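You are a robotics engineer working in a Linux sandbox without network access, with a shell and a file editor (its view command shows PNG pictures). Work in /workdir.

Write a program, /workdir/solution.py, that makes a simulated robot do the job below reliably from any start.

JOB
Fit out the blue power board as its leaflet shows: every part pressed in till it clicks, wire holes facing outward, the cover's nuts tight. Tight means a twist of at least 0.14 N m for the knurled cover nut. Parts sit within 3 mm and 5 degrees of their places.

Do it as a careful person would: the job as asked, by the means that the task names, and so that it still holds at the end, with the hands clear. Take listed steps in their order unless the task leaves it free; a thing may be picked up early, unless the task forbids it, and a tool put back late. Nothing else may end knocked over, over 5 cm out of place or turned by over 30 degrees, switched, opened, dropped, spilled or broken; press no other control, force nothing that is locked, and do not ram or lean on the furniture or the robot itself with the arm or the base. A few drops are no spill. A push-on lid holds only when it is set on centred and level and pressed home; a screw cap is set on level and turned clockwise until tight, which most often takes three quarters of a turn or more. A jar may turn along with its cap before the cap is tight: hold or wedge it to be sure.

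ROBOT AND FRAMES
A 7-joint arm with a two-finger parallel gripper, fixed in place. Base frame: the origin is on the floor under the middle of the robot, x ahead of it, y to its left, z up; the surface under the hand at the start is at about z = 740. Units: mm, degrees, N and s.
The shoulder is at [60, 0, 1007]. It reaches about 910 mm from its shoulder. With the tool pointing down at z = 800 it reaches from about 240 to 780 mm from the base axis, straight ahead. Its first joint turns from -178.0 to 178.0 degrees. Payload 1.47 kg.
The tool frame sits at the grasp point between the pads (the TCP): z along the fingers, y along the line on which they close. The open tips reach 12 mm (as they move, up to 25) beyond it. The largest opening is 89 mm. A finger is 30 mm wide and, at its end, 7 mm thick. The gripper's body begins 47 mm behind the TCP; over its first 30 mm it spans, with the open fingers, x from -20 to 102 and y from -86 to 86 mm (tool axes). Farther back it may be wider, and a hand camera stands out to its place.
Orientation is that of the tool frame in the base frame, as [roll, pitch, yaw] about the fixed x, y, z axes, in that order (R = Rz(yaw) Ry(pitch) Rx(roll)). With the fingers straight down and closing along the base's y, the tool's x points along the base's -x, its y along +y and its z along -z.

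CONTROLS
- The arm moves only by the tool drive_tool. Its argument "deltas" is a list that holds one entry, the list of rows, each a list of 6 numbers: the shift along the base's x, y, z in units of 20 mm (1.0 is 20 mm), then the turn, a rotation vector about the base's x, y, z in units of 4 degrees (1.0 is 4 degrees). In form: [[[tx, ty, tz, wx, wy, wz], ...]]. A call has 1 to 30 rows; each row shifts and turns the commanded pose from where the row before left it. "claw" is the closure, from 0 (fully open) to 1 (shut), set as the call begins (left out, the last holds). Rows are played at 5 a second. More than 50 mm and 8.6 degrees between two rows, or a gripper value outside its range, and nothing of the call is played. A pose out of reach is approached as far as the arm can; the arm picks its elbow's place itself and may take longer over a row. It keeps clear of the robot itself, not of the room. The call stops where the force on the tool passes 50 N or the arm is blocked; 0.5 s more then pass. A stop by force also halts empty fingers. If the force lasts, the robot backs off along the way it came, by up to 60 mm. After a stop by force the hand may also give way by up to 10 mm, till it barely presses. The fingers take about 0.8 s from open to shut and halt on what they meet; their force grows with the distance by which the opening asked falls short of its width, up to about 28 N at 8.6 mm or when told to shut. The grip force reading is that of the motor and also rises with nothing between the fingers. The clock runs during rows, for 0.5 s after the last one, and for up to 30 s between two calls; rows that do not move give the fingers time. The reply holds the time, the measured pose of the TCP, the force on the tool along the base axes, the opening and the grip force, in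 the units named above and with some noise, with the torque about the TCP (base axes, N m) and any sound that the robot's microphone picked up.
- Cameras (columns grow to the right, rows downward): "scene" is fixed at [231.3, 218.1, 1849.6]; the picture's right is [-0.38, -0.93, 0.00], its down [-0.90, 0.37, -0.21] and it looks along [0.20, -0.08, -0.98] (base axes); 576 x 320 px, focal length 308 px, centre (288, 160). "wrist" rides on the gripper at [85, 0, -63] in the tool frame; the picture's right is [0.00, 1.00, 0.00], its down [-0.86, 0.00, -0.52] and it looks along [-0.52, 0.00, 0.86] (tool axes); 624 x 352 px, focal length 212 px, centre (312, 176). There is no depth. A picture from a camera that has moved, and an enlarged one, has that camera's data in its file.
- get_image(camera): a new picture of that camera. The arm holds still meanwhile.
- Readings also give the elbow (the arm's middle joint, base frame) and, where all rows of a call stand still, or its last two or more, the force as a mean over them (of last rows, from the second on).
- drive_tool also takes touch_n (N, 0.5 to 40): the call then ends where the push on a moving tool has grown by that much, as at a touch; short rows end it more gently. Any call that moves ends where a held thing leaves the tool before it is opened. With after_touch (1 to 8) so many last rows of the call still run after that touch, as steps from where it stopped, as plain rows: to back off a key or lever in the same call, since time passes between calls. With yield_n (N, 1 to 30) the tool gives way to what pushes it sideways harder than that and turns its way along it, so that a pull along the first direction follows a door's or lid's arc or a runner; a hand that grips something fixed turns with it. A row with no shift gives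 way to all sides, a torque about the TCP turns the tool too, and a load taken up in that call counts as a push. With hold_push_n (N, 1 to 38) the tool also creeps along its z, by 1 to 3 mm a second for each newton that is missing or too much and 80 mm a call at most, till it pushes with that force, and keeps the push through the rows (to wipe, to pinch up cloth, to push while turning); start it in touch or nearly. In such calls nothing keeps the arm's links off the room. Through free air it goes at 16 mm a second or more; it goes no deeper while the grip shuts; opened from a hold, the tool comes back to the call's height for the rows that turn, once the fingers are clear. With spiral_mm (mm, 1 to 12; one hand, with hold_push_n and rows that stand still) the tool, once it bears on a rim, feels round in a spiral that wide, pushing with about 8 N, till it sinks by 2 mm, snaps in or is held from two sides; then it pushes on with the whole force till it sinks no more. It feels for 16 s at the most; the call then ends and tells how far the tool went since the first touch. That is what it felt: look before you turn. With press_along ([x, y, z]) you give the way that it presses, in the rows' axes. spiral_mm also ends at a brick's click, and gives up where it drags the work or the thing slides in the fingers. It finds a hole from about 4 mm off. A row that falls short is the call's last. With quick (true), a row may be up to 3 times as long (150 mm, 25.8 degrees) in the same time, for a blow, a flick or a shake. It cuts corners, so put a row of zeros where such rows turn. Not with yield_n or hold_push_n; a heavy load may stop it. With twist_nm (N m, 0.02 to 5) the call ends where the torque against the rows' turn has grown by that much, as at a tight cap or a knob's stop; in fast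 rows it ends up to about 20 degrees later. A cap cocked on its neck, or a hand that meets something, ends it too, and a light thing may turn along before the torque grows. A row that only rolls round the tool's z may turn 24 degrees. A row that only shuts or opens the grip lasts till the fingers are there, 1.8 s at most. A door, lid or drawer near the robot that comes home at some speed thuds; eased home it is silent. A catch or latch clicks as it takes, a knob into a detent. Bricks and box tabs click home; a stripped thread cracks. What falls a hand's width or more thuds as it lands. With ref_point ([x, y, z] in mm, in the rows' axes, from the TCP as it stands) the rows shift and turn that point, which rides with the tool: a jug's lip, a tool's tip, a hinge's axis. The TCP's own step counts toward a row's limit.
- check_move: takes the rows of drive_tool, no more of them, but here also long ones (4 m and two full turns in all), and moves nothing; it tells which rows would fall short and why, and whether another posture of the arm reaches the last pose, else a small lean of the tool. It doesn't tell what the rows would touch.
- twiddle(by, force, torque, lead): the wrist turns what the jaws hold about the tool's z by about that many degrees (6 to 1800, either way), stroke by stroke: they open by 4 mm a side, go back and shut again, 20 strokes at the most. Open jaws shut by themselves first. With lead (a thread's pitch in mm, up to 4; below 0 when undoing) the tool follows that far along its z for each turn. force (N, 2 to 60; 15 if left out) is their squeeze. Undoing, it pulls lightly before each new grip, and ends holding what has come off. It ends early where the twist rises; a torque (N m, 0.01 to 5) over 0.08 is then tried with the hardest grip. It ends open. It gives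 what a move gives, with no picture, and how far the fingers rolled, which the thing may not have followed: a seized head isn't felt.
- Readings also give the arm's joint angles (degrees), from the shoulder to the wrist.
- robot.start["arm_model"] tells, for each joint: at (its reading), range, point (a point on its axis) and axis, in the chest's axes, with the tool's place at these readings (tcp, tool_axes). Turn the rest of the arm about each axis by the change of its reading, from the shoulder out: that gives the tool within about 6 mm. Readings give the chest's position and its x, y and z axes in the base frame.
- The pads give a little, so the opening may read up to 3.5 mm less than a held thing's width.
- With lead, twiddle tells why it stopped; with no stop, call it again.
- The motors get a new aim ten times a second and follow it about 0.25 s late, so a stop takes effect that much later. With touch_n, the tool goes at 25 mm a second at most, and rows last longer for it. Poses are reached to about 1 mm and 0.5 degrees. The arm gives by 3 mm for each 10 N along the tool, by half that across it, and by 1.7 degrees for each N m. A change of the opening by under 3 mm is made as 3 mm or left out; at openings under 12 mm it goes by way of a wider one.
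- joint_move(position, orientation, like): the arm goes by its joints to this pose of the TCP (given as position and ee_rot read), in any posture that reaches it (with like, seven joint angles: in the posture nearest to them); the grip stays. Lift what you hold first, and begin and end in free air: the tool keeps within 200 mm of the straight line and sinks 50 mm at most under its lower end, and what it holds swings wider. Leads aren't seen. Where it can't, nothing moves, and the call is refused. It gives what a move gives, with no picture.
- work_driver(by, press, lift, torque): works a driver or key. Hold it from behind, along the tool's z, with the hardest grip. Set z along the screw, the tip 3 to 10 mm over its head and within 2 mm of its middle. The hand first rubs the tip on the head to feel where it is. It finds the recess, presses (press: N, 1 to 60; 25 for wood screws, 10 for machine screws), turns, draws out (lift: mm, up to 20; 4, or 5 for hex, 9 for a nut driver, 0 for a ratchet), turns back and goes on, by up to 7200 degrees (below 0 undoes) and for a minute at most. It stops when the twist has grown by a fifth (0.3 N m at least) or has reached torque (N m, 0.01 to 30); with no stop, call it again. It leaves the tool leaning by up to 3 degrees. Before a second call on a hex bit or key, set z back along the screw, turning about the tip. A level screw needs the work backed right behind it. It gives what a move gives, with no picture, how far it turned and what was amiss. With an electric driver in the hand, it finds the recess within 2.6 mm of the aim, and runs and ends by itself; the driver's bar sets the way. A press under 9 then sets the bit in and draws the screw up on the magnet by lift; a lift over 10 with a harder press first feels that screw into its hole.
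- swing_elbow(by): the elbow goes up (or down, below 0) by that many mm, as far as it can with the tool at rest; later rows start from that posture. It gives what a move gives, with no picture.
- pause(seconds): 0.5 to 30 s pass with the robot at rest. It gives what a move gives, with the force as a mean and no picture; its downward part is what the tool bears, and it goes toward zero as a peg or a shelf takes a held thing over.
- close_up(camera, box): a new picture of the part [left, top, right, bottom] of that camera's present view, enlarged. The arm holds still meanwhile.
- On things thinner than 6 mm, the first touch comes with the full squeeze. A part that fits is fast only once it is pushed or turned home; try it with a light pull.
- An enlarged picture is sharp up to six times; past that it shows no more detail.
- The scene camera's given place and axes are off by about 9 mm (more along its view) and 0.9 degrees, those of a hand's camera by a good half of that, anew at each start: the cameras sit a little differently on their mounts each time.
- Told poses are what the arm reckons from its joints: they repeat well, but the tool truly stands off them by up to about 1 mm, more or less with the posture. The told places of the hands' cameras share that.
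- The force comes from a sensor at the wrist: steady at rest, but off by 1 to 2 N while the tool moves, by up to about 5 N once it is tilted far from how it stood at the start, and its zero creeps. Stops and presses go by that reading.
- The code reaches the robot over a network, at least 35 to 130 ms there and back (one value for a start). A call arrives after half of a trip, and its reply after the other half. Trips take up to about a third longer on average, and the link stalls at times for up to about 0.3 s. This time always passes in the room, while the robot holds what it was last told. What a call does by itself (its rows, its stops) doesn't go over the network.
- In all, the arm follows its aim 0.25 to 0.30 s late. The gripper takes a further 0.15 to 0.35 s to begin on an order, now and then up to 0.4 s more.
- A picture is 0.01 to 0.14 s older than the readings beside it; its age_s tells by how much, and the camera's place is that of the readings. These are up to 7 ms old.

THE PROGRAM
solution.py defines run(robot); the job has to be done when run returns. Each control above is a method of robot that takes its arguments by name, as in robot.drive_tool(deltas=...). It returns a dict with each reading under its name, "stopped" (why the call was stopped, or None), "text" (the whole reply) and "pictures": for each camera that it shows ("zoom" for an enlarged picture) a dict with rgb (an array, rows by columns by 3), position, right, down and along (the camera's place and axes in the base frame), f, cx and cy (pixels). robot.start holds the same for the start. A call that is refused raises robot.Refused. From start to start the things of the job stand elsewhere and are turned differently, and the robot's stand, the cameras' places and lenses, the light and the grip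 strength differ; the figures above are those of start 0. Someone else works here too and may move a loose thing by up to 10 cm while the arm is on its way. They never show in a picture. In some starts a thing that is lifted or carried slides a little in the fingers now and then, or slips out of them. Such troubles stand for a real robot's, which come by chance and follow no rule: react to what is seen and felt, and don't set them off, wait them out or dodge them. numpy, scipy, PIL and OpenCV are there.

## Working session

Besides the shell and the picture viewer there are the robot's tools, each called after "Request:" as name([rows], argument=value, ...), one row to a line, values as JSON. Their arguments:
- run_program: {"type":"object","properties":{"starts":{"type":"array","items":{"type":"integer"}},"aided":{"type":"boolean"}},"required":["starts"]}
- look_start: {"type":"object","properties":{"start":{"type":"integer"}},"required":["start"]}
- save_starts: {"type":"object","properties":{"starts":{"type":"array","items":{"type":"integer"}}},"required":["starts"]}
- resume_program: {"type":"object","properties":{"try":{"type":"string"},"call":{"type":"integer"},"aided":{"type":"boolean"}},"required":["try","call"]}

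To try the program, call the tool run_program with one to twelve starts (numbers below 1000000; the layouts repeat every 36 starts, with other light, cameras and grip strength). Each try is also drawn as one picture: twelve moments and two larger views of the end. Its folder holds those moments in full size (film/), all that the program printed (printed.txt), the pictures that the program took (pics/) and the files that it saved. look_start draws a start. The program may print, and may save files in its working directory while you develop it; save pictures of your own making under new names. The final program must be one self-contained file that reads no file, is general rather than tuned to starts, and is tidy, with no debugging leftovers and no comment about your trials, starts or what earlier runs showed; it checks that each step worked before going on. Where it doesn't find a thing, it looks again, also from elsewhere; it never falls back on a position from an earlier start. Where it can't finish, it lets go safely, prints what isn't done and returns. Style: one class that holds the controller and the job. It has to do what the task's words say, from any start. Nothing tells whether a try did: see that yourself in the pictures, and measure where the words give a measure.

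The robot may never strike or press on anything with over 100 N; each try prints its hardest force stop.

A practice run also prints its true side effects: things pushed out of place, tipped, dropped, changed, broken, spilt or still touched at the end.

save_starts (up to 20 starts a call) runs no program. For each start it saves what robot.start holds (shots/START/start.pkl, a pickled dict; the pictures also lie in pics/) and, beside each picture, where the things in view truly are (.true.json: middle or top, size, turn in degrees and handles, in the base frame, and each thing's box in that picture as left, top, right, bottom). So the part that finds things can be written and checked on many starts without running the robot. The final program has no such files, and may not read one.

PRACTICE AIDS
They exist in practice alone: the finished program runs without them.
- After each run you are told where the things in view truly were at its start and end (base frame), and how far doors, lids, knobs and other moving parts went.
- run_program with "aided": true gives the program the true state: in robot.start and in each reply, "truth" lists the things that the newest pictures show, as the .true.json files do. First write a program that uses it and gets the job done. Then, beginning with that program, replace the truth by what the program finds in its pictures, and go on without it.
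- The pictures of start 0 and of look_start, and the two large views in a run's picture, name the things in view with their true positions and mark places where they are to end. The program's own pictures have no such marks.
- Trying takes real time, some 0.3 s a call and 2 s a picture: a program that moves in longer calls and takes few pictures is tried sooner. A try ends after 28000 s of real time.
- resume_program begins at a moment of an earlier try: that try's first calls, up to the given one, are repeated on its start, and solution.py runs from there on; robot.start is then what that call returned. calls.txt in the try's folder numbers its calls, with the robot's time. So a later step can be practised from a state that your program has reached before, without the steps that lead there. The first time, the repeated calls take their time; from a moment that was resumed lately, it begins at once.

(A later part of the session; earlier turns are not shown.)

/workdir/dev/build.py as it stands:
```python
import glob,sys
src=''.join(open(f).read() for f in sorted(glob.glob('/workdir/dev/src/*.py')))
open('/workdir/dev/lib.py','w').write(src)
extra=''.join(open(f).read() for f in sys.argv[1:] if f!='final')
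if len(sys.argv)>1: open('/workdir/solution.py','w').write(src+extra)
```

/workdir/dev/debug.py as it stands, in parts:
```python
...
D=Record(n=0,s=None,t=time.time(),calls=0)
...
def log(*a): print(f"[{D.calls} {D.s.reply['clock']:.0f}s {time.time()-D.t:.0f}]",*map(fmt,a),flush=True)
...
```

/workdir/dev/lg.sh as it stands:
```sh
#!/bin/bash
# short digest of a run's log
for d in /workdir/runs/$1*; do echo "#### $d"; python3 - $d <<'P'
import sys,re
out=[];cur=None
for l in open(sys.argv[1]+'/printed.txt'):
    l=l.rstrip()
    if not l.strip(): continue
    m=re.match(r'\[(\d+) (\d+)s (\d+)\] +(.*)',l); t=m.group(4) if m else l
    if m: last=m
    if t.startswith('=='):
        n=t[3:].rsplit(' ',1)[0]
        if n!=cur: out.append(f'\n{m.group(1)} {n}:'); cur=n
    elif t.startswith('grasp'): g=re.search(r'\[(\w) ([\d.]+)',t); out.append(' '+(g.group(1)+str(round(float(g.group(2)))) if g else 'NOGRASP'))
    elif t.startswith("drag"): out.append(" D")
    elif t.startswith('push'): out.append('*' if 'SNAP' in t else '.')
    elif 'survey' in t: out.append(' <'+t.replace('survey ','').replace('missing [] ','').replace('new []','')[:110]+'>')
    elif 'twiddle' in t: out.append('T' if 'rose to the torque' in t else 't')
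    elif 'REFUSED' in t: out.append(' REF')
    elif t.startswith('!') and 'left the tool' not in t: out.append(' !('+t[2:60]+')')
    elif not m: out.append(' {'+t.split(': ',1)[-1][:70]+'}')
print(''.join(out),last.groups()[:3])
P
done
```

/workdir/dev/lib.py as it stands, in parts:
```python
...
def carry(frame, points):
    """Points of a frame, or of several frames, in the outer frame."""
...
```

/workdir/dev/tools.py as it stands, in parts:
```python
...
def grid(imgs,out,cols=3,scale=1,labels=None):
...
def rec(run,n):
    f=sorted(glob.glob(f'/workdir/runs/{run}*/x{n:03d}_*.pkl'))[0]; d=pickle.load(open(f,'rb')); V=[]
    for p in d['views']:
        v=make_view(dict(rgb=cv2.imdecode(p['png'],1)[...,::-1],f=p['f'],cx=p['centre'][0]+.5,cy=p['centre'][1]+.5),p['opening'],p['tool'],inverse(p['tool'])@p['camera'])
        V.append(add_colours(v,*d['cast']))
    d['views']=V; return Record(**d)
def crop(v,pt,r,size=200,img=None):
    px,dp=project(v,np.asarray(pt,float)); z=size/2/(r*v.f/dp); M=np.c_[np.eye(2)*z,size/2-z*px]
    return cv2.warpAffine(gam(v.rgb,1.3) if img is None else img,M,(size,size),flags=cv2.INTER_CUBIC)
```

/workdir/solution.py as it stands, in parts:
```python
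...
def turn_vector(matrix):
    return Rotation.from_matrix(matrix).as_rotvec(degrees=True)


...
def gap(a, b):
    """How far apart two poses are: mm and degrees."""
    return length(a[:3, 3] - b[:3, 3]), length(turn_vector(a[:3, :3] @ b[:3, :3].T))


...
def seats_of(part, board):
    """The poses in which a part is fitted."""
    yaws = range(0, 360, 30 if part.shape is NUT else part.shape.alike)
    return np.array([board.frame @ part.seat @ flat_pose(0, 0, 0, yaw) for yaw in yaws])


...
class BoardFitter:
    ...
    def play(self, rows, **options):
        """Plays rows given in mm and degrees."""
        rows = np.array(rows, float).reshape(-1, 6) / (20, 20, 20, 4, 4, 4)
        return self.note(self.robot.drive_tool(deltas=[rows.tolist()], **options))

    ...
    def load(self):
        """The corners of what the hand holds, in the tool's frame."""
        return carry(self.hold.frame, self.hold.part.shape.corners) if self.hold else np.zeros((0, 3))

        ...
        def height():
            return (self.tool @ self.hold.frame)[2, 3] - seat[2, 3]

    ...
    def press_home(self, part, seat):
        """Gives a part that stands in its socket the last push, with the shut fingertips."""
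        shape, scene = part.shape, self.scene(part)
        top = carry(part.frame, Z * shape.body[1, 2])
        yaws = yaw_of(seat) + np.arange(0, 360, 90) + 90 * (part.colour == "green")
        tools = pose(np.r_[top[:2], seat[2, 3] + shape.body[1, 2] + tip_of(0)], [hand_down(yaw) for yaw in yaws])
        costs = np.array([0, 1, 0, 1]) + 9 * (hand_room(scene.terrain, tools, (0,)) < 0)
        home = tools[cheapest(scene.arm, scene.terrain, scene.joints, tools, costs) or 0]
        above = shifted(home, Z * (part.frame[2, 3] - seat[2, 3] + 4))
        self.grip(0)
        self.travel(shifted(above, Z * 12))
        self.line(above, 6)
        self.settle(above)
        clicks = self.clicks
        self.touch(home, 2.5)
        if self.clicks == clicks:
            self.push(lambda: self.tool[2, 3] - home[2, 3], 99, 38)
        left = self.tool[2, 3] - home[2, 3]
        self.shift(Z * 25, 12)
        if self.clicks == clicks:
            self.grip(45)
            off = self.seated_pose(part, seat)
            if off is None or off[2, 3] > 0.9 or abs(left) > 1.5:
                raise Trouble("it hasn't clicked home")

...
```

Request:
run_program(starts=[14,27,3,12])

```text
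start 14: the program ran to its end; ended at 3413 s after 2229 calls; force stops 0; side effects: none; picture: runs/024_start14/film.png
truly, at the start (base frame, mm): blue power board middle [466.0, 94.0, 765.0], turned -171.0 degrees; clear fuse cover middle [673.0, 102.0, 747.0], turned -88.0 degrees; black relay middle [552.0, 326.0, 760.0], turned 137.0 degrees; grey relay middle [471.0, 407.0, 757.0], turned 81.0 degrees; yellow relay middle [526.0, 391.0, 760.0], turned 71.0 degrees; purple blade fuse middle [649.0, -68.0, 747.0], turned 83.0 degrees; orange blade fuse middle [773.0, -272.0, 742.0], turned -11.0 degrees; brown blade fuse middle [582.0, -226.0, 748.0], turned -103.0 degrees; red blade fuse middle [612.0, -98.0, 748.0], turned -90.0 degrees; blue blade fuse middle [704.0, -140.0, 744.0], turned 6.0 degrees; yellow blade fuse middle [592.0, -162.0, 748.0], turned -43.0 degrees; finned converter module middle [781.0, 358.0, 754.0], turned -20.0 degrees; round alarm buzzer middle [401.0, 301.0, 751.0], turned -20.0 degrees; six pole terminal middle [431.0, -96.0, 747.0], turned -65.0 degrees; two pole terminal middle [556.0, -265.0, 747.0], turned -166.0 degrees; four pole terminal middle [496.0, -259.0, 747.0], turned -96.0 degrees
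truly, at the end (base frame, mm): blue power board middle [465.0, 93.0, 765.0], turned -171.0 degrees; clear fuse cover middle [492.0, 98.0, 769.0], turned 9.0 degrees; black relay middle [570.0, 62.0, 770.0], turned -171.0 degrees; grey relay middle [524.0, 55.0, 770.0], turned -171.0 degrees; yellow relay middle [479.0, 48.0, 770.0], turned -171.0 degrees; teal relay middle [434.0, 40.0, 770.0], turned -171.0 degrees; purple blade fuse middle [550.0, 107.0, 761.0], turned 9.0 degrees; orange blade fuse middle [527.0, 103.0, 762.0], turned 9.0 degrees; brown blade fuse middle [503.0, 99.0, 761.0], turned 9.0 degrees; red blade fuse middle [479.0, 95.0, 761.0], turned 9.0 degrees; blue blade fuse middle [456.0, 92.0, 761.0], turned 9.0 degrees; yellow blade fuse middle [432.0, 88.0, 762.0], turned -171.0 degrees; finned converter module middle [379.0, 37.0, 766.0], turned -171.0 degrees; round alarm buzzer middle [365.0, 85.0, 762.0], turned 8.0 degrees; six pole terminal middle [547.0, 157.0, 761.0], turned -171.0 degrees; two pole terminal middle [502.0, 150.0, 761.0], turned -171.0 degrees
1.1 [3.2 2.2 -1.1]
[2226 3408s 3688]   let go [368.4 129.7 757.5] tilt 24
The board is fitted out.

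start 27: the program ran to its end; ended at 3257 s after 2052 calls; force stops 0; side effects: none; picture: runs/024_start27/film.png
truly, at the start (base frame, mm): blue power board middle [556.0, -16.0, 765.0], turned -89.0 degrees; clear fuse cover middle [673.0, -12.0, 747.0], turned -90.0 degrees; black relay middle [692.0, 212.0, 755.0], turned -3.0 degrees; grey relay middle [404.0, 72.0, 754.0], turned 100.0 degrees; yellow relay middle [718.0, 162.0, 754.0], turned -178.0 degrees; teal relay middle [396.0, 136.0, 754.0], turned 62.0 degrees; purple blade fuse middle [531.0, -256.0, 748.0], turned -88.0 degrees; orange blade fuse middle [482.0, -309.0, 748.0], turned -94.0 degrees; brown blade fuse middle [443.0, -218.0, 742.0], turned -22.0 degrees; red blade fuse middle [577.0, -212.0, 748.0], turned -176.0 degrees; blue blade fuse middle [588.0, -175.0, 748.0], turned 99.0 degrees; yellow blade fuse middle [421.0, -42.0, 742.0], turned 56.0 degrees; finned converter module middle [552.0, 368.0, 754.0], turned -70.0 degrees; round alarm buzzer middle [708.0, 280.0, 751.0], turned 23.0 degrees; six pole terminal middle [703.0, -286.0, 751.0], turned 164.0 degrees; two pole terminal middle [729.0, -33.0, 747.0], turned 127.0 degrees
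truly, at the end (base frame, mm): blue power board middle [555.0, -16.0, 765.0], turned -89.0 degrees; clear fuse cover middle [554.0, 9.0, 769.0], turned -89.0 degrees; black relay middle [600.0, 83.0, 770.0], turned -89.0 degrees; grey relay middle [601.0, 36.0, 770.0], turned -88.0 degrees; yellow relay middle [602.0, -9.0, 770.0], turned -88.0 degrees; teal relay middle [603.0, -55.0, 771.0], turned -89.0 degrees; purple blade fuse middle [553.0, 70.0, 761.0], turned 91.0 degrees; orange blade fuse middle [554.0, 46.0, 762.0], turned -89.0 degrees; brown blade fuse middle [554.0, 22.0, 761.0], turned -89.0 degrees; red blade fuse middle [555.0, -2.0, 762.0], turned -89.0 degrees; blue blade fuse middle [556.0, -26.0, 761.0], turned -89.0 degrees; yellow blade fuse middle [556.0, -50.0, 761.0], turned -89.0 degrees; finned converter module middle [599.0, -109.0, 766.0], turned -89.0 degrees; round alarm buzzer middle [550.0, -117.0, 762.0], turned -90.0 degrees; six pole terminal middle [503.0, 72.0, 761.0], turned -88.0 degrees; two pole terminal middle [504.0, 27.0, 761.0], turned -89.0 degrees
 [-0.4 0.2 1.7]
[2049 3253s 3557]   let go [506.8 -107.6 757.9] tilt 23.9
The board is fitted out.

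start 3: the program ran to its end; ended at 2762 s after 1707 calls; force stops 0; side effects: none; picture: runs/024_start3/film.png
truly, at the start (base frame, mm): blue power board middle [371.0, 48.0, 765.0], turned -84.0 degrees; clear fuse cover middle [618.0, -42.0, 747.0], turned -82.0 degrees; black relay middle [431.0, 322.0, 754.0], turned 139.0 degrees; grey relay middle [706.0, 78.0, 754.0], turned 170.0 degrees; yellow relay middle [716.0, 164.0, 754.0], turned 163.0 degrees; teal relay middle [623.0, 107.0, 754.0], turned -32.0 degrees; purple blade fuse middle [532.0, 22.0, 742.0], turned 54.0 degrees; orange blade fuse middle [698.0, -175.0, 746.0], turned 0.0 degrees; brown blade fuse middle [524.0, -215.0, 748.0], turned -165.0 degrees; red blade fuse middle [562.0, -334.0, 748.0], turned 178.0 degrees; blue blade fuse middle [428.0, -159.0, 742.0], turned 7.0 degrees; yellow blade fuse middle [532.0, -130.0, 742.0], turned -78.0 degrees; finned converter module middle [735.0, 254.0, 754.0], turned -97.0 degrees; round alarm buzzer middle [716.0, 6.0, 751.0], turned 78.0 degrees; six pole terminal middle [414.0, -294.0, 747.0], turned 132.0 degrees; two pole terminal middle [379.0, -231.0, 747.0], turned -113.0 degrees
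truly, at the end (base frame, mm): blue power board middle [370.0, 48.0, 765.0], turned -84.0 degrees; clear fuse cover middle [367.0, 74.0, 769.0], turned -84.0 degrees; grey relay middle [411.0, 105.0, 770.0], turned -83.0 degrees; yellow relay middle [416.0, 59.0, 770.0], turned -83.0 degrees; teal relay middle [421.0, 13.0, 770.0], turned -84.0 degrees; purple blade fuse middle [361.0, 134.0, 761.0], turned 96.0 degrees; orange blade fuse middle [364.0, 110.0, 761.0], turned -84.0 degrees; brown blade fuse middle [366.0, 86.0, 761.0], turned -84.0 degrees; red blade fuse middle [369.0, 62.0, 761.0], turned -84.0 degrees; blue blade fuse middle [371.0, 38.0, 761.0], turned -84.0 degrees; yellow blade fuse middle [374.0, 14.0, 761.0], turned -84.0 degrees; finned converter module middle [422.0, -41.0, 767.0], turned -84.0 degrees; round alarm buzzer middle [373.0, -52.0, 762.0], turned 94.0 degrees; six pole terminal middle [311.0, 132.0, 761.0], turned -84.0 degrees; two pole terminal middle [316.0, 87.0, 761.0], turned -83.0 degrees; four pole terminal middle [320.0, 45.0, 761.0], turned -84.0 degrees
 0.6 [-0.3 -0 0.7]
[1704 2758s 3225]   let go [327.8 -46.8 756.8] tilt 27
The board is fitted out.

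start 12: the program ran to its end; ended at 3380 s after 2260 calls; force stops 0; side effects: none; picture: runs/024_start12/film.png
truly, at the start (base frame, mm): blue power board middle [404.0, 143.0, 765.0], turned 2.0 degrees; clear fuse cover middle [674.0, 144.0, 747.0], turned -86.0 degrees; black relay middle [494.0, 416.0, 760.0], turned -177.0 degrees; grey relay middle [335.0, 263.0, 754.0], turned 164.0 degrees; yellow relay middle [601.0, 291.0, 754.0], turned -87.0 degrees; teal relay middle [730.0, 284.0, 754.0], turned 14.0 degrees; purple blade fuse middle [524.0, 278.0, 742.0], turned -170.0 degrees; orange blade fuse middle [610.0, 163.0, 742.0], turned 94.0 degrees; brown blade fuse middle [599.0, -135.0, 748.0], turned -146.0 degrees; red blade fuse middle [596.0, -102.0, 754.0], turned -180.0 degrees; blue blade fuse middle [717.0, -132.0, 742.0], turned -164.0 degrees; yellow blade fuse middle [764.0, 52.0, 742.0], turned -3.0 degrees; finned converter module middle [533.0, 545.0, 754.0], turned -47.0 degrees; round alarm buzzer middle [629.0, 559.0, 751.0], turned -89.0 degrees; six pole terminal middle [746.0, -154.0, 747.0], turned 125.0 degrees; two pole terminal middle [518.0, -79.0, 753.0], turned 61.0 degrees
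truly, at the end (base frame, mm): blue power board middle [405.0, 143.0, 765.0], turned 2.0 degrees; clear fuse cover middle [378.0, 142.0, 769.0], turned 2.0 degrees; black relay middle [305.0, 186.0, 770.0], turned 3.0 degrees; grey relay middle [351.0, 188.0, 770.0], turned 2.0 degrees; yellow relay middle [397.0, 190.0, 771.0], turned 2.0 degrees; teal relay middle [443.0, 191.0, 770.0], turned 2.0 degrees; purple blade fuse middle [319.0, 140.0, 761.0], turned 2.0 degrees; orange blade fuse middle [343.0, 141.0, 761.0], turned 2.0 degrees; brown blade fuse middle [367.0, 141.0, 762.0], turned 2.0 degrees; red blade fuse middle [391.0, 142.0, 761.0], turned 2.0 degrees; blue blade fuse middle [415.0, 143.0, 761.0], turned -178.0 degrees; yellow blade fuse middle [439.0, 144.0, 761.0], turned 2.0 degrees; finned converter module middle [497.0, 188.0, 766.0], turned 2.0 degrees; round alarm buzzer middle [505.0, 138.0, 762.0], turned 2.0 degrees; six pole terminal middle [316.0, 89.0, 761.0], turned 2.0 degrees; two pole terminal middle [361.0, 91.0, 761.0], turned 2.0 degrees
8 [-0.8 -0.5 3.2]
[2257 3376s 3776]   let go [496.1 95.1 757.2] tilt 23.1
The board is fitted out.
```

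```bash
cd /workdir; cp -r dev/src dev/src_024; bash dev/lg.sh 024; ls runs/024_start14 | grep -v "^[xs][0-9]"; ls runs/024_start14/film
```

```text
#### /workdir/runs/024_start12
 <x001 >
78 purple fuse: L11 F9 REF.. {it hasn't clicked home}. {it hasn't clicked home}*
260 orange fuse: F10..*
347 brown fuse: L16 F9.. {it hasn't clicked home}*
502 red fuse: F5*
550 blue fuse: L35 D L37 D L37 {the jaws didn't get it} L17 F9.. {it hasn't clicked home}. {it hasn't clicked home}. {it hasn't clicked home}. {it hasn't clicked home}. {it hasn't clicked home}. {it hasn't clicked home}*
933 yellow fuse: L16 F6*
1024 cover: F1 {it slipped out of the fingers} <x078 new [[cover [676 147 740]]]> F1.
1137 left nut: F2.ttTT
1204 right nut: F2.ttTT
1274 black relay: F4.*
1339 grey relay: F4*
1380 yellow relay: F6*
1431 teal relay: S6 F1*
1517 buzzer: S6 F2*
1604 module: F1*
1655 6 pole terminal: L10 F5*
1743 2 pole terminal: F10 {it slipped out of the fingers} <x147 new [[2 pole terminal [415 -90 748]]]> L10 F4.....*
1964 4 pole terminal: F8 {the board isn't where it was} <x168 > F5*
2104 3 pole terminal: F5*
2148 5 pole terminal: F8 {the jaws didn't get it} L10 F6* {The board is fitted out.} ('2257', '3376', '3776')
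#### /workdir/runs/024_start14
 <x001 >
76 yellow fuse: L14 F6.*
174 blue fuse: L13 F10.*
287 red fuse: F10...... {it slipped out of the fingers} <x033 new [[orange fuse [774 -271 742]] [red fuse [475 91 772]] [cover [673 105 740]]]> F3*
509 brown fuse: L12 F8.*
628 orange fuse: L12 F10*
720 purple fuse: L36 D L42 D L42 {the jaws didn't get it} L39 D L34 F6*
901 cover: F1.
945 left nut: F2.ttTT
1016 right nut: F2.ttTT
1090 black relay: S8 F1*
1187 grey relay: S9 F1*
1282 yellow relay: S8 REF F1*
1376 teal relay: L10 F4 F1*
1505 buzzer: S5 S7 F2*
1623 module: F4 {the jaws didn't get it} S5 F1*
1747 6 pole terminal: F8 {the jaws didn't get it} L10 F6*
1871 2 pole terminal: L11 F4*
1958 4 pole terminal: L10 F5*
2055 3 pole terminal: L10 F7 REF*
2143 5 pole terminal: L10 F5* {The board is fitted out.} ('2226', '3408', '3688')
#### /workdir/runs/024_start27
 <x001 >
69 purple fuse: NOGRASP D F8 {the jaws didn't get it} NOGRASP D NOGRASP NOGRASP NOGRASP NOGRASP D NOGRASP NOGRASP NOGRASP NOGRASP D NOGRASP NOGRASP NOGRASP NOGRASP D NOGRASP NOGRASP NOGRASP NOGRASP D L41 {the jaws didn't get it} NOGRASP D F11 REF*
312 orange fuse: L41 D L36 D L15 F9*
434 brown fuse: F11*
484 red fuse: L14 L13 F10.*
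632 blue fuse: L12 F9.*
747 yellow fuse: F6*
797 cover: F1.
832 left nut: F4.ttTT
907 right nut: F2.ttTT
971 black relay: F3*
1024 grey relay: F3.*
1081 yellow relay: L10 F3*
1169 teal relay: F6 REF....... {it doesn't go in} F1*
1371 buzzer: S5 F3 F2*
1498 module: F1*
1548 6 pole terminal: F3 {the jaws didn't get it} F6 {the jaws didn't get it} F7 {the jaws didn't get it} F9 {the jaws didn't get it} L11 F6*
1743 2 pole terminal: F9 REF {it slipped out of the fingers} <x157 new [[2 pole terminal [656 -111 748]]]> F5*
1863 4 pole terminal: F5*
1909 3 pole terminal: F7*
1960 5 pole terminal: L10 F5* {The board is fitted out.} ('2049', '3253', '3557')
#### /workdir/runs/024_start3
 <x001 >
81 purple fuse: F10..*
155 orange fuse: L13 F8... F1*
326 brown fuse: L14 F9.*
442 red fuse: L14 F9 F9.*
598 blue fuse: L12 F9.*
711 yellow fuse: F6*
764 cover: F1.
807 left nut: F2.ttTT
876 right nut: F2.ttTT
940 black relay: F4 REF.*
1006 grey relay: L10 F3 REF*
1092 yellow relay: L10 F3 REF*
1183 teal relay: F3*
1229 buzzer: S5 F2*
1319 module: F1*
1373 6 pole terminal: {it isn't where it was seen} <x125 new [[6 pole terminal [359 -355 748]]]> F6*
1472 2 pole terminal: F4*
1517 4 pole terminal: L10 F5*
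1610 3 pole terminal: F6*
1650 5 pole terminal: F7* {The board is fitted out.} ('1704', '2758', '3225')
calls.txt
film
film.png
pics
printed.txt
solution.py
00_0s.png
01_96s.png
02_164s.png
03_324s.png
04_493s.png
05_835s.png
06_1027s.png
07_1423s.png
08_1851s.png
09_2524s.png
10_2946s.png
11_3413s.png
```

View /workdir/runs/024_start14/film.png

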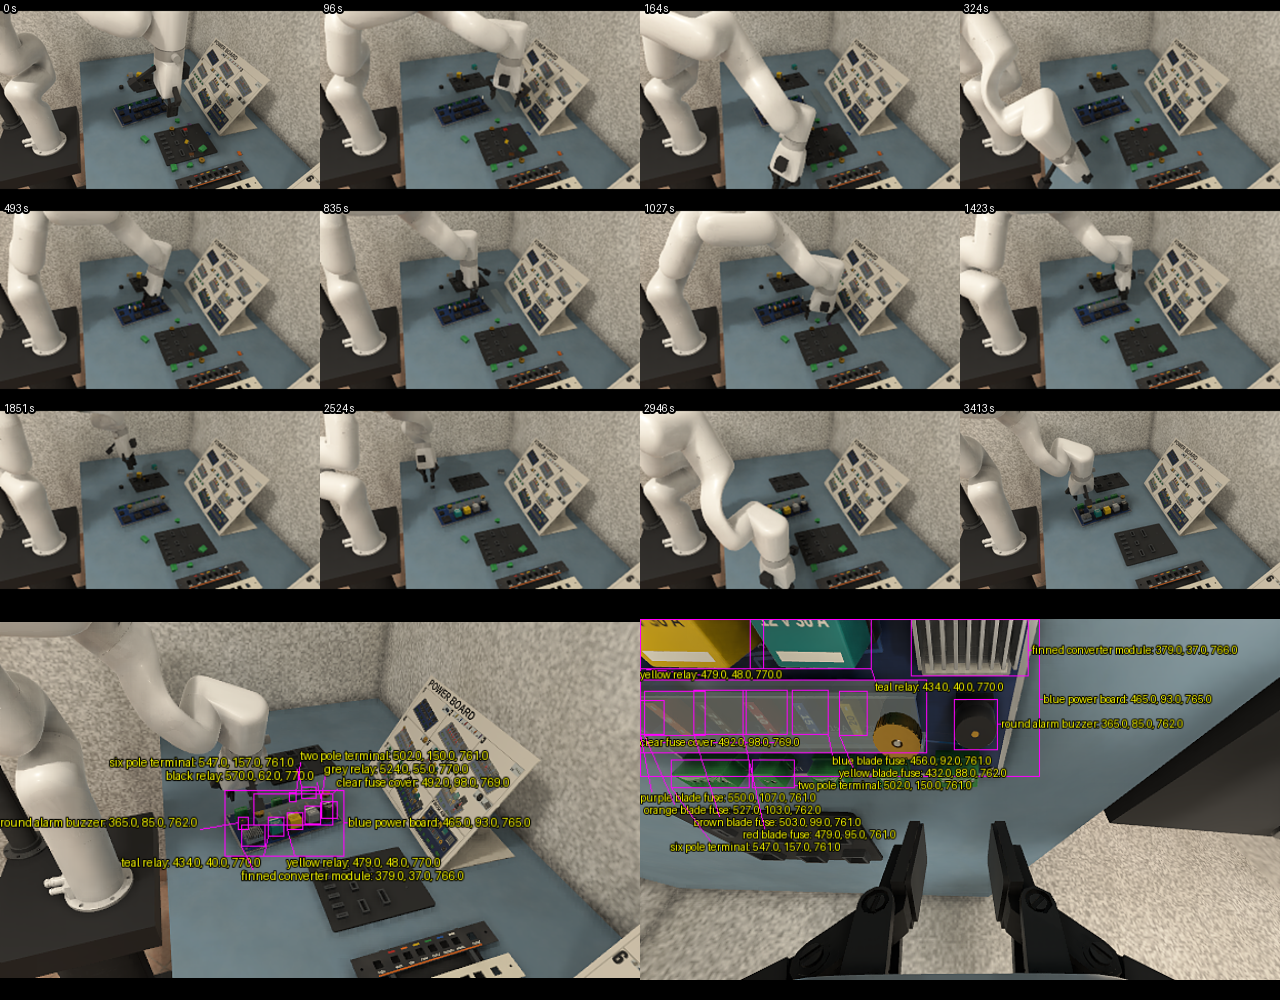

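```bash
cd /workdir; awk '/== purple fuse 2/,/== orange fuse 1/' runs/024_start12/printed.txt | cut -c1-210; echo; awk '/== blue fuse 5/,/== yellow fuse 1/' runs/024_start12/printed.txt | grep -E "insp|push|seated|touch|near|let go|board|held" | cut -c1-200
```

```text
[115 164s 263] == purple fuse 2
[123 174s 274] x006 insp purple fuse [319.9 384.5 742.7] up [1 -0 0.04] low 0.15 sc 123.26 0.75 0.81 lead 72.2 shade [0.34 0.6 -0]
[123 174s 274]   level -0.01
[123 174s 277] grasp purple fuse [F 9.2 risk 5 tilt 67 w 19 29 jaws [-0 -1 -0]]
[128 185s 286] x007 last [0.4 0.1 0] [0 0 0] 0.86
[136 196s 295]   touch True [-0.3 -0.4 1.3] [-0.1 0.2 0.2] zero [-0.2 -0.2 -0.2] 
[137 198s 297]   shut 19.2 [-0.1 0.1 0.3]
[140 200s 302] x008 held [0.2 -0.1 0.3] [0.3 0 -0.2] 0.73
[142 202s 305] REFUSED joint_move it found no way there; nothing moved
[147 223s 335] x009 held [-0.1 -0 0] [0.1 -0 -0.1] 0.75
[148 223s 336] x010 board [-0.1 -0.5 0.5] [0 0 0] 0.66
[155 231s 345]   touch True [0.5 -0.1 8.4] [-0.2 0.1 0.5] zero [-0.1 0.1 -0.2] 
[163 241s 357]   push 6.9:2 6.1:5 5.4:8 4.2:10 4.0:16 3.9:19 3.9:25 no snap 3.9 [0.3 0.8 2.8]
[163 241s 357]   let go [317.7 140.6 761.4] tilt 20.3
[165 244s 360] == purple fuse 3
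[173 253s 367]   near board [0.2 -0.4 0] [0 0 -0.1]
[173 253s 368] x011 insp purple fuse [317.9 140.4 764.9] up [0 0.01 1] low 15.35 sc 70.24 0.62 0.82 lead 35.75 shade [0.37 0.67 -0.67]
[174 256s 370]   shut 0 [-0.1 -0.1 0]
[180 265s 376]   touch True [0.1 0.3 4.6] [0.2 -0.1 0.4] zero [-0.5 0 -0.2] 
[192 279s 392]   push 4.5:3 4.3:7 4.0:11 4.0:15 3.9:18 3.7:22 3.6:27 3.7:31 3.6:35 3.6:37 3.6:41 no snap 4.2 [-2.2 0.9 6.6]
[195 283s 395] x012 seated [-0 -0 4.4] [-0.1 -0.3 -0.5]
purple fuse: it hasn't clicked home
[196 284s 396] == purple fuse 4
[203 292s 404]   near board [0.1 -0.2 0] [0 0 0.1]
[203 292s 404] x013 insp purple fuse [318.1 140.5 764.9] up [-0 -0.02 1] low 15.35 sc 83.65 0.63 0.86 lead 42.72 shade [0.41 0.71 -0.64]
[204 295s 406]   shut 0 [0.2 0.2 0.1]
[214 308s 416]   touch True [0.2 -0.1 4.5] [-0.1 0 0.3] zero [-0.3 0.1 -0.1] 
[226 322s 431]   push 4.4:3 4.4:7 4.1:10 3.8:16 3.7:18 3.9:22 3.8:27 3.6:31 3.5:35 3.5:37 3.4:41 no snap 4 [-2.3 -0 6.6]
[229 326s 434] x014 seated [-0 0.1 5.1] [-0.8 -0.2 0.1]
purple fuse: it hasn't clicked home
[230 327s 435] == purple fuse 5
[240 339s 443]   near board [0.6 0.1 0] [0 0 0]
[240 339s 444] x015 insp purple fuse [318.5 140.4 764.3] up [0 0.02 1] low 14.74 sc 80.17 0.67 0.86 lead 38.91 shade [0.33 0.64 -0.51]
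[241 342s 446]   shut 0 [0 -0.1 0.1]
[252 354s 457]   touch True [0.6 -0.3 4.4] [-0.2 -0.1 0.5] zero [-0.2 0.1 -0.2] 
[259 363s 468]   push 4.4:3 4.3:7 4.2:11 3.8:16 3.7:19 SNAP 0.8 [-1 -0.4 3.9]
[260 364s 470] == orange fuse 1

[664 914s 952] x048 insp blue fuse [347.9 -316.5 742.5] up [1 -0 0.04] low -0.03 sc 144.33 0.76 0.9 lead 73.76 shade [-0.57 0.52 0.21]
[678 936s 968]   touch True [-0.2 -0.1 1.2] [-0.1 -0 0.2] zero [0 -0.1 0.4] 
[682 940s 973] x050 held [0.3 0.1 0.3] [-0.2 0.1 0.1] 0.73
[687 950s 984] x051 held [-0.1 -0.1 -0] [-0.1 -0 0.1] 0.73
[688 950s 986] x052 board [-0.4 0.2 1.2] [0 0 0.1] 0.65
[693 956s 996]   touch True [0 -0 8.8] [-0.1 0.1 0.3] zero [-0.2 -0.1 0.3] 
[702 967s 1021]   push 7.0:2 5.8:4 5.6:8 4.9:10 3.4:12 3.0:15 3.0:20 2.9:25 no snap 3 [-1.9 -0.6 5.5]
[702 967s 1021]   let go [413.7 143.7 761.2] tilt 20.8
[713 980s 1032]   near board [0.1 0.3 0] [0 0 0]
[713 980s 1033] x053 insp blue fuse [414 143.7 764.7] up [0 0 1] low 15.2 sc 45.69 0.69 0.65 lead 30.95 shade [-0.75 0.57 -0.37]
[725 998s 1050]   touch True [-0.2 -0.4 4.5] [-0 -0.1 0.4] zero [-0.2 -0.1 0.3] 
[738 1013s 1083]   push 4.4:2 4.3:7 4.0:10 4.1:14 4.0:18 4.0:20 3.7:23 3.6:28 3.5:30 3.6:35 3.6:38 3.6:40 no snap 4.1 [-2.9 0.1 6.4]
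[741 1017s 1087] x054 seated [0 -0.1 4.4] [0.5 -0.1 -0]
[749 1026s 1096]   near board [-0.1 0.1 0] [0 0 -0]
[749 1026s 1097] x055 insp blue fuse [414 143.6 764.9] up [0 0 1] low 15.44 sc 40.57 0.64 0.62 lead 34.29 shade [-0.76 0.57 -0.35]
[756 1038s 1109]   touch True [0.1 -0.2 4.5] [0 -0.2 0.2] zero [-0.4 -0.1 0.5] 
[769 1054s 1137]   push 4.5:2 4.4:6 4.1:9 3.9:14 4.0:17 4.0:19 3.9:23 3.8:27 3.7:31 3.6:35 3.6:36 3.6:40 no snap 4.1 [-2.4 -0.6 5.9]
[772 1057s 1140] x056 seated [0 0.1 4.4] [-0.9 -0.1 -0.5]
[780 1066s 1146]   near board [0.1 -0.1 0] [0 0 0]
[780 1066s 1147] x057 insp blue fuse [414.1 143.8 764.5] up [0 -0.04 1] low 14.81 sc 42.74 0.64 0.63 lead 33.38 shade [-0.76 0.58 -0.34]
[791 1081s 1157]   touch True [0.1 0.1 4.5] [-0.1 0 0.5] zero [-0.4 -0.3 0.2] 
[804 1097s 1179]   push 4.3:2 4.1:7 3.9:10 3.9:14 3.9:16 3.6:20 3.5:24 3.6:28 3.5:31 3.4:35 3.4:37 3.4:40 no snap 3.7 [-1.8 0.4 5.9]
[807 1100s 1182] x058 seated [-0 0.1 4.6] [-0.8 0.1 -0.2]
[815 1109s 1189]   near board [-0.1 -0.1 0] [0 0 0]
[815 1109s 1190] x059 insp blue fuse [414 143.7 764.7] up [0 -0.02 1] low 15.06 sc 40.92 0.64 0.62 lead 28.97 shade [-0.76 0.58 -0.39]
[823 1122s 1200]   touch True [0.3 0 4.3] [-0 -0.3 0.7] zero [-0.4 -0.3 0.1] 
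[836 1138s 1224]   push 4.3:3 4.3:6 4.2:10 3.9:13 3.8:17 4.0:19 3.9:23 3.9:27 3.8:31 3.8:35 3.7:38 3.7:40 no snap 3.8 [-1.9 -0.8 5.6]
[839 1141s 1227] x060 seated [-0 0.2 4.3] [-1.4 0.1 -0.2]
[847 1150s 1234]   near board [-0.2 0 0] [0 0 -0]
[847 1150s 1235] x061 insp blue fuse [413.7 143.7 764.5] up [0 -0.04 1] low 14.79 sc 42.37 0.64 0.62 lead 30.14 shade [-0.76 0.58 -0.34]
[858 1165s 1246]   touch True [0.4 -0.2 4.5] [-0.2 -0.1 0.3] zero [-0.4 -0.5 0.4] 
[871 1181s 1271]   push 4.5:2 4.2:6 4.3:10 4.2:14 3.9:17 3.8:19 3.7:23 3.6:27 3.6:30 3.5:35 3.5:37 3.4:40 no snap 3.8 [-2.2 0.2 5.6]
[874 1184s 1274] x062 seated [0 0.1 4.1] [-0.9 0 -0.4]
[882 1193s 1281]   near board [0.1 -0 0] [0 0 -0]
[882 1193s 1282] x063 insp blue fuse [414 143.6 764.7] up [0 -0.03 1] low 15.04 sc 40.85 0.64 0.62 lead 29.72 shade [-0.77 0.58 -0.4]
[891 1207s 1292]   touch True [-0.2 -0.6 4.4] [-0 -0.1 0.6] zero [-0.4 -0.5 0] 
[904 1223s 1316]   push 4.3:3 4.3:7 4.2:10 3.9:14 3.8:18 3.8:20 3.7:24 3.6:28 3.6:31 3.5:35 3.4:37 3.4:40 no snap 3.8 [-1.3 -1.1 6]
[907 1226s 1320] x064 seated [-0 0.2 3.2] [-1.7 1.7 -0.7]
[915 1235s 1327]   near board [0.1 0.2 0] [0 0 -0]
[915 1235s 1328] x065 insp blue fuse [414.4 144.1 764.3] up [0.04 0.06 1] low 14.43 sc 39.32 0.66 0.59 lead 31.36 shade [-0.73 0.57 -0.44]
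[926 1250s 1340]   touch True [-0.1 -0.2 4.2] [0.1 0 0.1] zero [-0.4 -0.6 0.1] 
[932 1258s 1352]   push 4.0:2 3.8:6 3.6:10 3.4:14 SNAP 1.1 [-0.5 0 1.3]
```

```bash
cd /workdir; sed -n 178,195p runs/024_start12/calls.txt | cut -c1-220; cd dev; cat > t.py <<'E'
from tools import *
ims=[];L=[]
for run,n in (('024_start12',11),('024_start12',53)):
    d=rec(run,n)
    for v in d.views[:3]:
        ims.append(crop(v,carry(d.got,(0,0,0)),18,330)); L.append(f'{run[4:]} {n}')
for n in (12,54):
    d=rec('024_start12',n); ims.append(crop(d.views[0],d.seat[:3,3]+Z*4,18,330)); L.append(n)
grid(ims,'/tmp/a.png',4,1,L)
E
python3 t.py; grep -h -B1 -A1 "push" ../runs/024_start{3,27,14}/printed.txt | grep push | sed -n 1,46p | cut -c1-170
```

```text
178 263.4 s drive_tool
179 264.6 s drive_tool
180 265.8 s drive_tool
181 267.0 s drive_tool
182 268.3 s drive_tool
183 269.5 s drive_tool
184 270.7 s drive_tool
185 271.9 s drive_tool
186 273.1 s drive_tool
187 274.4 s drive_tool
188 275.6 s drive_tool
189 276.8 s drive_tool
190 278.1 s drive_tool
191 279.3 s drive_tool
192 280.5 s drive_tool
193 282.8 s drive_tool
194 282.8 s close_up
195 283.8 s drive_tool
[125 179s 273]   push 8.3:3 8.3:8 7.5:11 6.8:14 no snap 6.8 [0.2 -0.1 1.4]
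[136 192s 295]   push 7.0:3 7.1:8 6.7:12 6.0:15 no snap 6.1 [-0.1 0.1 1.2]
[153 211s 330]   push 6.8:3 5.8:5 5.8:7 4.9:11 3.7:12 2.3:15 SNAP -0.3 [0.7 0.3 0.9]
[244 342s 447]   push 7.2:2 6.4:5 6.4:10 6.4:15 no snap 6.5 [0.4 2.5 1.3]
[258 357s 471]   push 6.8:3 6.8:8 6.8:13 6.8:18 no snap 6.8 [0.3 0.1 2.9]
[275 376s 502]   push 6.5:3 6.0:5 5.3:9 5.3:12 4.0:16 3.9:21 3.8:27 no snap 3.9 [-0.5 -0.1 3.6]
[324 450s 580]   push 7.4:1 6.3:3 5.4:6 5.0:10 4.9:15 2.9:16 SNAP 0.1 [1.5 2.8 0]
[414 582s 699]   push 7.2:1 5.9:4 5.7:7 4.5:11 4.1:14 4.1:18 4.0:24 no snap 4.1 [1.8 2.1 0.8]
[441 618s 729]   push 5.0:3 4.6:7 4.4:11 4.1:13 SNAP 1.1 [-0.1 -0.3 1.2]
[574 810s 885]   push 7.0:3 6.3:5 5.9:9 5.8:12 4.5:15 4.5:20 4.4:25 no snap 4.4 [-0.7 -0.2 2.8]
[597 842s 917]   push 4.7:2 4.6:7 4.3:12 3.1:13 SNAP 1 [-0.3 -0.3 1]
[684 972s 1055]   push 7.1:2 6.0:4 5.6:7 5.3:13 4.0:13 3.8:16 3.7:21 no snap 3.7 [-0.5 1.3 3.9]
[710 1006s 1105]   push 4.4:2 4.3:7 4.2:11 2.9:13 SNAP 0.9 [0.5 0.1 0.9]
[762 1078s 1186]   push 7.3:3 6.1:4 5.7:8 5.0:10 3.8:13 3.2:14 SNAP -0.1 [-0.2 0.7 3.5]
[805 1133s 1245]   push -0.2:5 -0.2:8 no snap -0.2 [0.7 -0.7 0.8]
[849 1206s 1321]   push 5.3:2 5.3:8 no snap 5.3 [-0.1 -0.7 3.2]
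[917 1477s 1695]   push 11.5:2 8.9:-0 6.8:-0 4.4:-1 4.3:3 4.3:8 no snap 4.3 [-0 0.3 0.5]
[987 1735s 2052]   push 12.6:3 12.8:8 12.8:13 12.9:17 no snap 12.8 [-0 -0.3 0.8]
[1004 1754s 2108]   push 9.5:3 8.5:6 7.6:7 7.2:10 6.3:11 5.6:16 SNAP 2.9 [-0.7 0.2 3.5]
[1090 1893s 2267]   push 10.3:2 9.5:3 7.6:6 7.3:8 6.3:12 5.9:14 3.8:13 SNAP 2.1 [-0.5 -0.3 3.5]
[1181 2031s 2417]   push 12.0:3 9.4:3 8.4:5 7.3:7 6.5:10 6.0:12 5.6:14 SNAP 2 [0.4 -1.1 3.6]
[1227 2096s 2513]   push 9.1:2 7.6:5 6.5:7 6.1:9 5.3:12 4.5:16 SNAP 1.2 [2.2 1.7 0.4]
[1317 2226s 2657]   push 4.5:3 4.5:5 4.3:10 4.1:14 2.3:17 1.6:14 1.2:19 SNAP 0.3 [0.6 -1 2.3]
[1371 2298s 2755]   push 6.8:1 6.0:4 5.1:7 4.8:9 3.7:12 3.1:14 SNAP 0.8 [0.2 0.1 0.9]
[1470 2425s 2873]   push 6.2:0 5.0:0 3.0:1 2.6:6 2.4:12 SNAP 1.4 [2.4 -0.3 1.4]
[1515 2490s 2944]   push 2.2:3 2.1:9 1.8:15 SNAP 1 [1.2 2.1 0.3]
[1608 2622s 3067]   push 7.2:3 7.1:9 7.1:14 1.1:4 0.9:9 0.8:14 SNAP 0.1 [1.1 -1.7 0.3]
[1648 2683s 3142]   push 5.1:-0 3.0:-0 1.8:3 1.7:8 1.6:12 SNAP 0.6 [-0.5 0 0.6]
[1704 2758s 3225]   push 7.5:2 4.5:3 2.8:1 1.7:3 1.6:9 1.5:12 SNAP 0.6 [-0.3 -0 0.7]
[310 521s 598]   push 9.9:1 9.4:4 9.0:6 7.9:7 7.6:10 SNAP 3.9 [0.2 0.1 -0.2]
[432 715s 755]   push 7.4:2 6.4:4 5.9:8 5.9:10 5.9:13 3.8:14 3.3:16 SNAP 1.4 [3 0.4 1.7]
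[482 782s 814]   push 6.8:2 6.0:5 5.6:7 5.3:11 5.2:13 3.5:14 3.0:16 SNAP 0.6 [3.2 0.8 1.1]
[608 959s 968]   push 7.0:2 6.0:3 5.7:6 5.0:9 5.0:11 4.8:14 3.0:15 1.3:16 1.2:18 1.2:22 no snap 1.2 [0.9 1.4 2.8]
[631 990s 998]   push 2.8:2 2.7:6 SNAP 1.9 [0.7 0.2 1.6]
[724 1125s 1145]   push 7.3:3 6.0:4 5.4:6 5.3:10 4.9:12 4.7:14 4.7:18 1.8:17 1.8:19 1.8:23 no snap 1.7 [1.2 -0.4 2.8]
[746 1155s 1172]   push 3.5:2 3.3:6 2.8:9 SNAP 1.5 [0.5 0.4 1.7]
[795 1221s 1243]   push 6.3:3 5.5:5 5.2:7 5.1:10 4.9:14 3.2:14 2.8:16 SNAP -0.5 [0.7 1.2 3.2]
[830 1268s 1292]   push -0.0:3 -0.0:7 no snap -0 [-1.1 0.2 2.9]
[880 1335s 1353]   push 5.0:2 5.0:6 5.0:9 no snap 5 [0.4 -0 0.6]
[948 1599s 1682]   push 5.1:2 5.1:7 5.1:10 no snap 5.1 [0.5 -0.2 1]
[1022 1852s 2016]   push 11.2:0 10.0:2 9.5:4 8.5:6 7.7:7 7.1:9 6.4:12 6.2:13 5.6:16 SNAP 2.2 [2.3 -0.6 0.4]
[1062 1911s 2100]   push 13.0:2 13.0:6 13.1:9 13.1:12 13.1:16 no snap 13.1 [0.2 0.3 1.4]
[1079 1930s 2148]   push 9.9:3 9.0:5 8.1:6 7.7:8 7.1:10 6.7:12 6.0:14 3.4:15 SNAP 2.3 [-0 0.5 2.6]
[1167 2056s 2288]   push 12.5:1 10.5:2 10.2:3 9.0:6 8.2:6 7.9:9 7.1:11 6.7:13 6.0:16 SNAP 2.7 [-0.1 -1.1 3.1]
[1214 2136s 2372]   push 15.1:-3 15.0:0 14.9:4 14.7:6 14.6:8 14.4:12 14.2:15 no snap 14.3 [0.4 1.5 -0.8]
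[1227 2150s 2399]   push 14.3:2 14.3:6 14.0:8 13.9:12 13.8:15 no snap 13.9 [-0.1 0.1 2.4]
```

View /tmp/a.png

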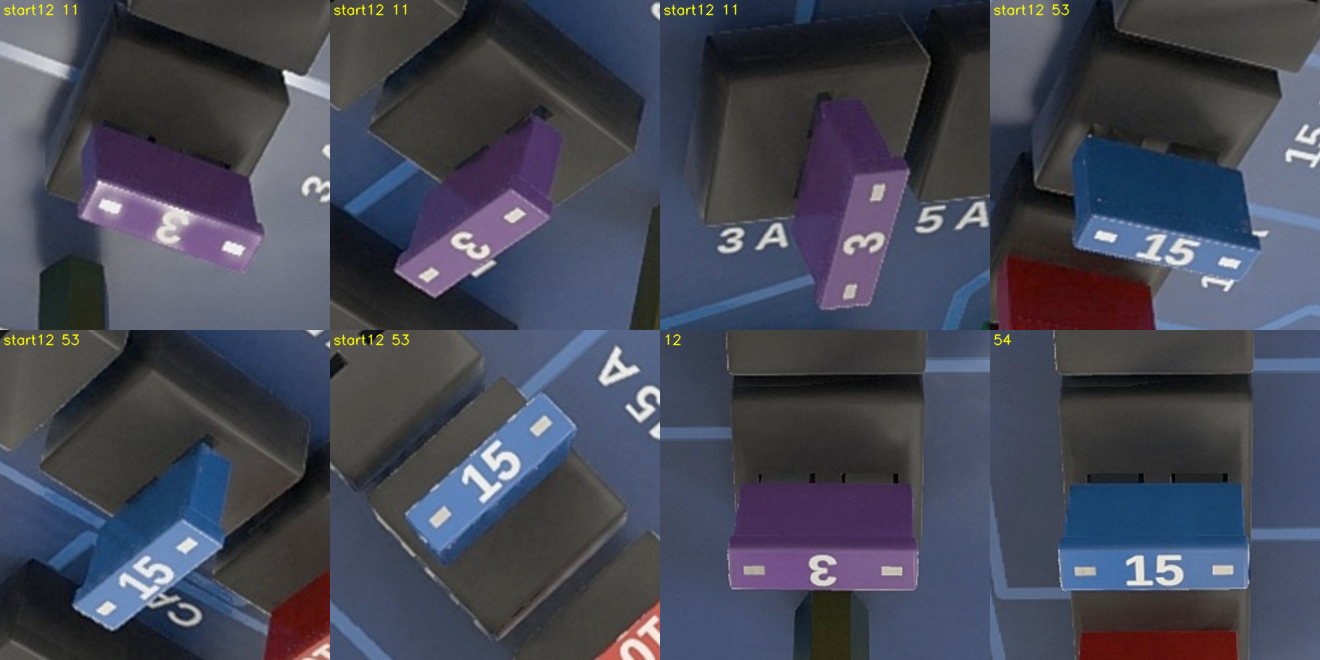

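```bash
cd /workdir/dev; cat > exp6.py <<'E'
RESUME='/workdir/runs/024_start12/s0165.pkl'
class Exp(Debug):
    def push(s,height,rim,limit):
        first, sent, clicks = s.tool[:3, 3], np.zeros(3), s.clicks
        for k in range(14):
            step = np.r_[GAIN * s.force[:2] * (s.force[2] > 2), -1.9*(s.force[2]<limit)]
            s.play([np.r_[step, 0, 0, 0], np.zeros(6), np.zeros(6)])
            sent += step
            log(height(),s.force,'sent',sent,'went',s.tool[:3,3]-first,turn_vector(s.tool[:3,:3]@R0.T) if k else '',np.array(s.reply['ft_torque']).round(2).tolist())
            if k==0: R0=s.tool[:3,:3]
            if s.clicks > clicks or s.force[2]>limit: break
        for w in (X,-X,-X,X,Y,-Y,-Y,Y):
            if s.clicks>clicks: break
            s.play([np.r_[w*1.5, 0, 0, 0], np.zeros(6), np.zeros(6)]); sent+=w*1.5
            log('wiggle',w,height(),s.force,'went',s.tool[:3,3]-first)
        log('snap',s.clicks>clicks)
        s.play([np.r_[0.9 * (s.tool[:3, 3] - first - sent), 0, 0, 0], np.zeros(6), np.zeros(6)])
    def fit_out(s):
        p=s.parts[0]; D.part=p.name
        p.frame=pickle.load(open('/workdir/runs/024_start12/x011_insp.pkl','rb'))['got']
        seat=min(seats_of(p,s.board),key=lambda f:gap(f,p.frame)[1])
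        try: s.press_home(p,seat)
        except Trouble as t: print(t)
GAIN=.2
CLASS=Exp
E
python3 build.py debug.py exp6.py; sed -i 's/self.push(lambda: self.tool\[2, 3\] - home\[2, 3\], 99, 38)/self.push(lambda: self.tool[2, 3] - home[2, 3], 99, 22)/' ../solution.py
```

```text
(no output)
```

Request:
resume_program(try="024_start12", call=173)

```text
start 12: the program ran to its end; ended at 276 s after 16 calls; force stops 0; side effects: none; picture: runs/025_start12/film.png
truly, at the start (base frame, mm): blue power board middle [404.0, 143.0, 765.0], turned 2.0 degrees; clear fuse cover middle [674.0, 144.0, 747.0], turned -86.0 degrees; black relay middle [494.0, 416.0, 760.0], turned -177.0 degrees; grey relay middle [335.0, 263.0, 754.0], turned 164.0 degrees; yellow relay middle [601.0, 291.0, 754.0], turned -87.0 degrees; teal relay middle [730.0, 284.0, 754.0], turned 14.0 degrees; purple blade fuse middle [524.0, 278.0, 742.0], turned -170.0 degrees; orange blade fuse middle [610.0, 163.0, 742.0], turned 94.0 degrees; brown blade fuse middle [599.0, -135.0, 748.0], turned -146.0 degrees; red blade fuse middle [596.0, -102.0, 754.0], turned -180.0 degrees; blue blade fuse middle [717.0, -132.0, 742.0], turned -164.0 degrees; yellow blade fuse middle [764.0, 52.0, 742.0], turned -3.0 degrees; finned converter module middle [533.0, 545.0, 754.0], turned -47.0 degrees; round alarm buzzer middle [629.0, 559.0, 751.0], turned -89.0 degrees; six pole terminal middle [746.0, -154.0, 747.0], turned 125.0 degrees; two pole terminal middle [518.0, -79.0, 753.0], turned 61.0 degrees
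truly, at the end (base frame, mm): blue power board middle [404.0, 143.0, 765.0], turned 2.0 degrees; clear fuse cover middle [674.0, 144.0, 747.0], turned -86.0 degrees; grey relay middle [335.0, 263.0, 754.0], turned 164.0 degrees; yellow relay middle [601.0, 291.0, 754.0], turned -87.0 degrees; teal relay middle [730.0, 284.0, 754.0], turned 14.0 degrees; purple blade fuse middle [319.0, 140.0, 761.0], turned 2.0 degrees; orange blade fuse middle [610.0, 163.0, 742.0], turned 94.0 degrees; brown blade fuse middle [599.0, -135.0, 748.0], turned -146.0 degrees; red blade fuse middle [596.0, -102.0, 754.0], turned -180.0 degrees; blue blade fuse middle [717.0, -132.0, 742.0], turned -164.0 degrees; yellow blade fuse middle [764.0, 52.0, 742.0], turned -3.0 degrees; six pole terminal middle [746.0, -154.0, 747.0], turned 125.0 degrees; two pole terminal middle [518.0, -79.0, 753.0], turned 61.0 degrees; four pole terminal middle [427.0, -35.0, 747.0], turned 61.0 degrees; three pole terminal middle [346.0, -54.0, 747.0], turned 40.0 degrees; five pole terminal middle [390.0, 19.0, 747.0], turned -28.0 degrees
]
[179 274s 169] wiggle [1 0 0] 0.34 [-3.5 -1.6 17.3] went [1.9 0.5 -4.5]
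[179 274s 169] snap True
```

```bash
cd /workdir; grep -v "^ *$" runs/025_start12/printed.txt | cut -c1-200
```

```text
[165 256s 154]   shut 0 [-0.2 0 -0.3]
[172 265s 161]   touch True [0.4 -0 4.8] [0 0.1 0.2] zero [-0.3 0 0] 
[173 267s 162] 4.74 [-0.2 -0.3 2.4] sent [0 0 -1.9] went [0.2 0.1 -0.1]  [-0.02 -0.03 0]
[174 268s 163] 4.64 [-0.7 -0.1 6.9] sent [-0 -0.1 -3.8] went [0.8 0.4 -0.2] [0.1 0 -0] [0 0 0]
[175 269s 164] 4.34 [-0.9 -0.6 10.8] sent [-0.2 -0.1 -5.7] went [1.6 1.3 -0.5] [0.2 -0.3 -0] [-0.02 0.01 0]
[176 270s 165] 4.04 [-1.7 -0.2 15] sent [-0.4 -0.2 -7.6] went [2.1 1.3 -0.8] [0.3 -0.4 0] [-0.01 0.04 0.01]
[177 271s 166] 3.84 [-1.9 -1.9 18] sent [-0.7 -0.3 -9.5] went [2 1.5 -1] [0.2 -0.4 0] [-0.05 0.06 0.02]
[178 273s 168] 2.84 [-2.5 -2.2 22.2] sent [-1.1 -0.6 -11.4] went [1.8 1.5 -2] [0.3 -0.5 0] [0.06 0.06 -0.03]
[179 274s 169] wiggle [1 0 0] 0.34 [-3.5 -1.6 17.3] went [1.9 0.5 -4.5]
[179 274s 169] snap True
```

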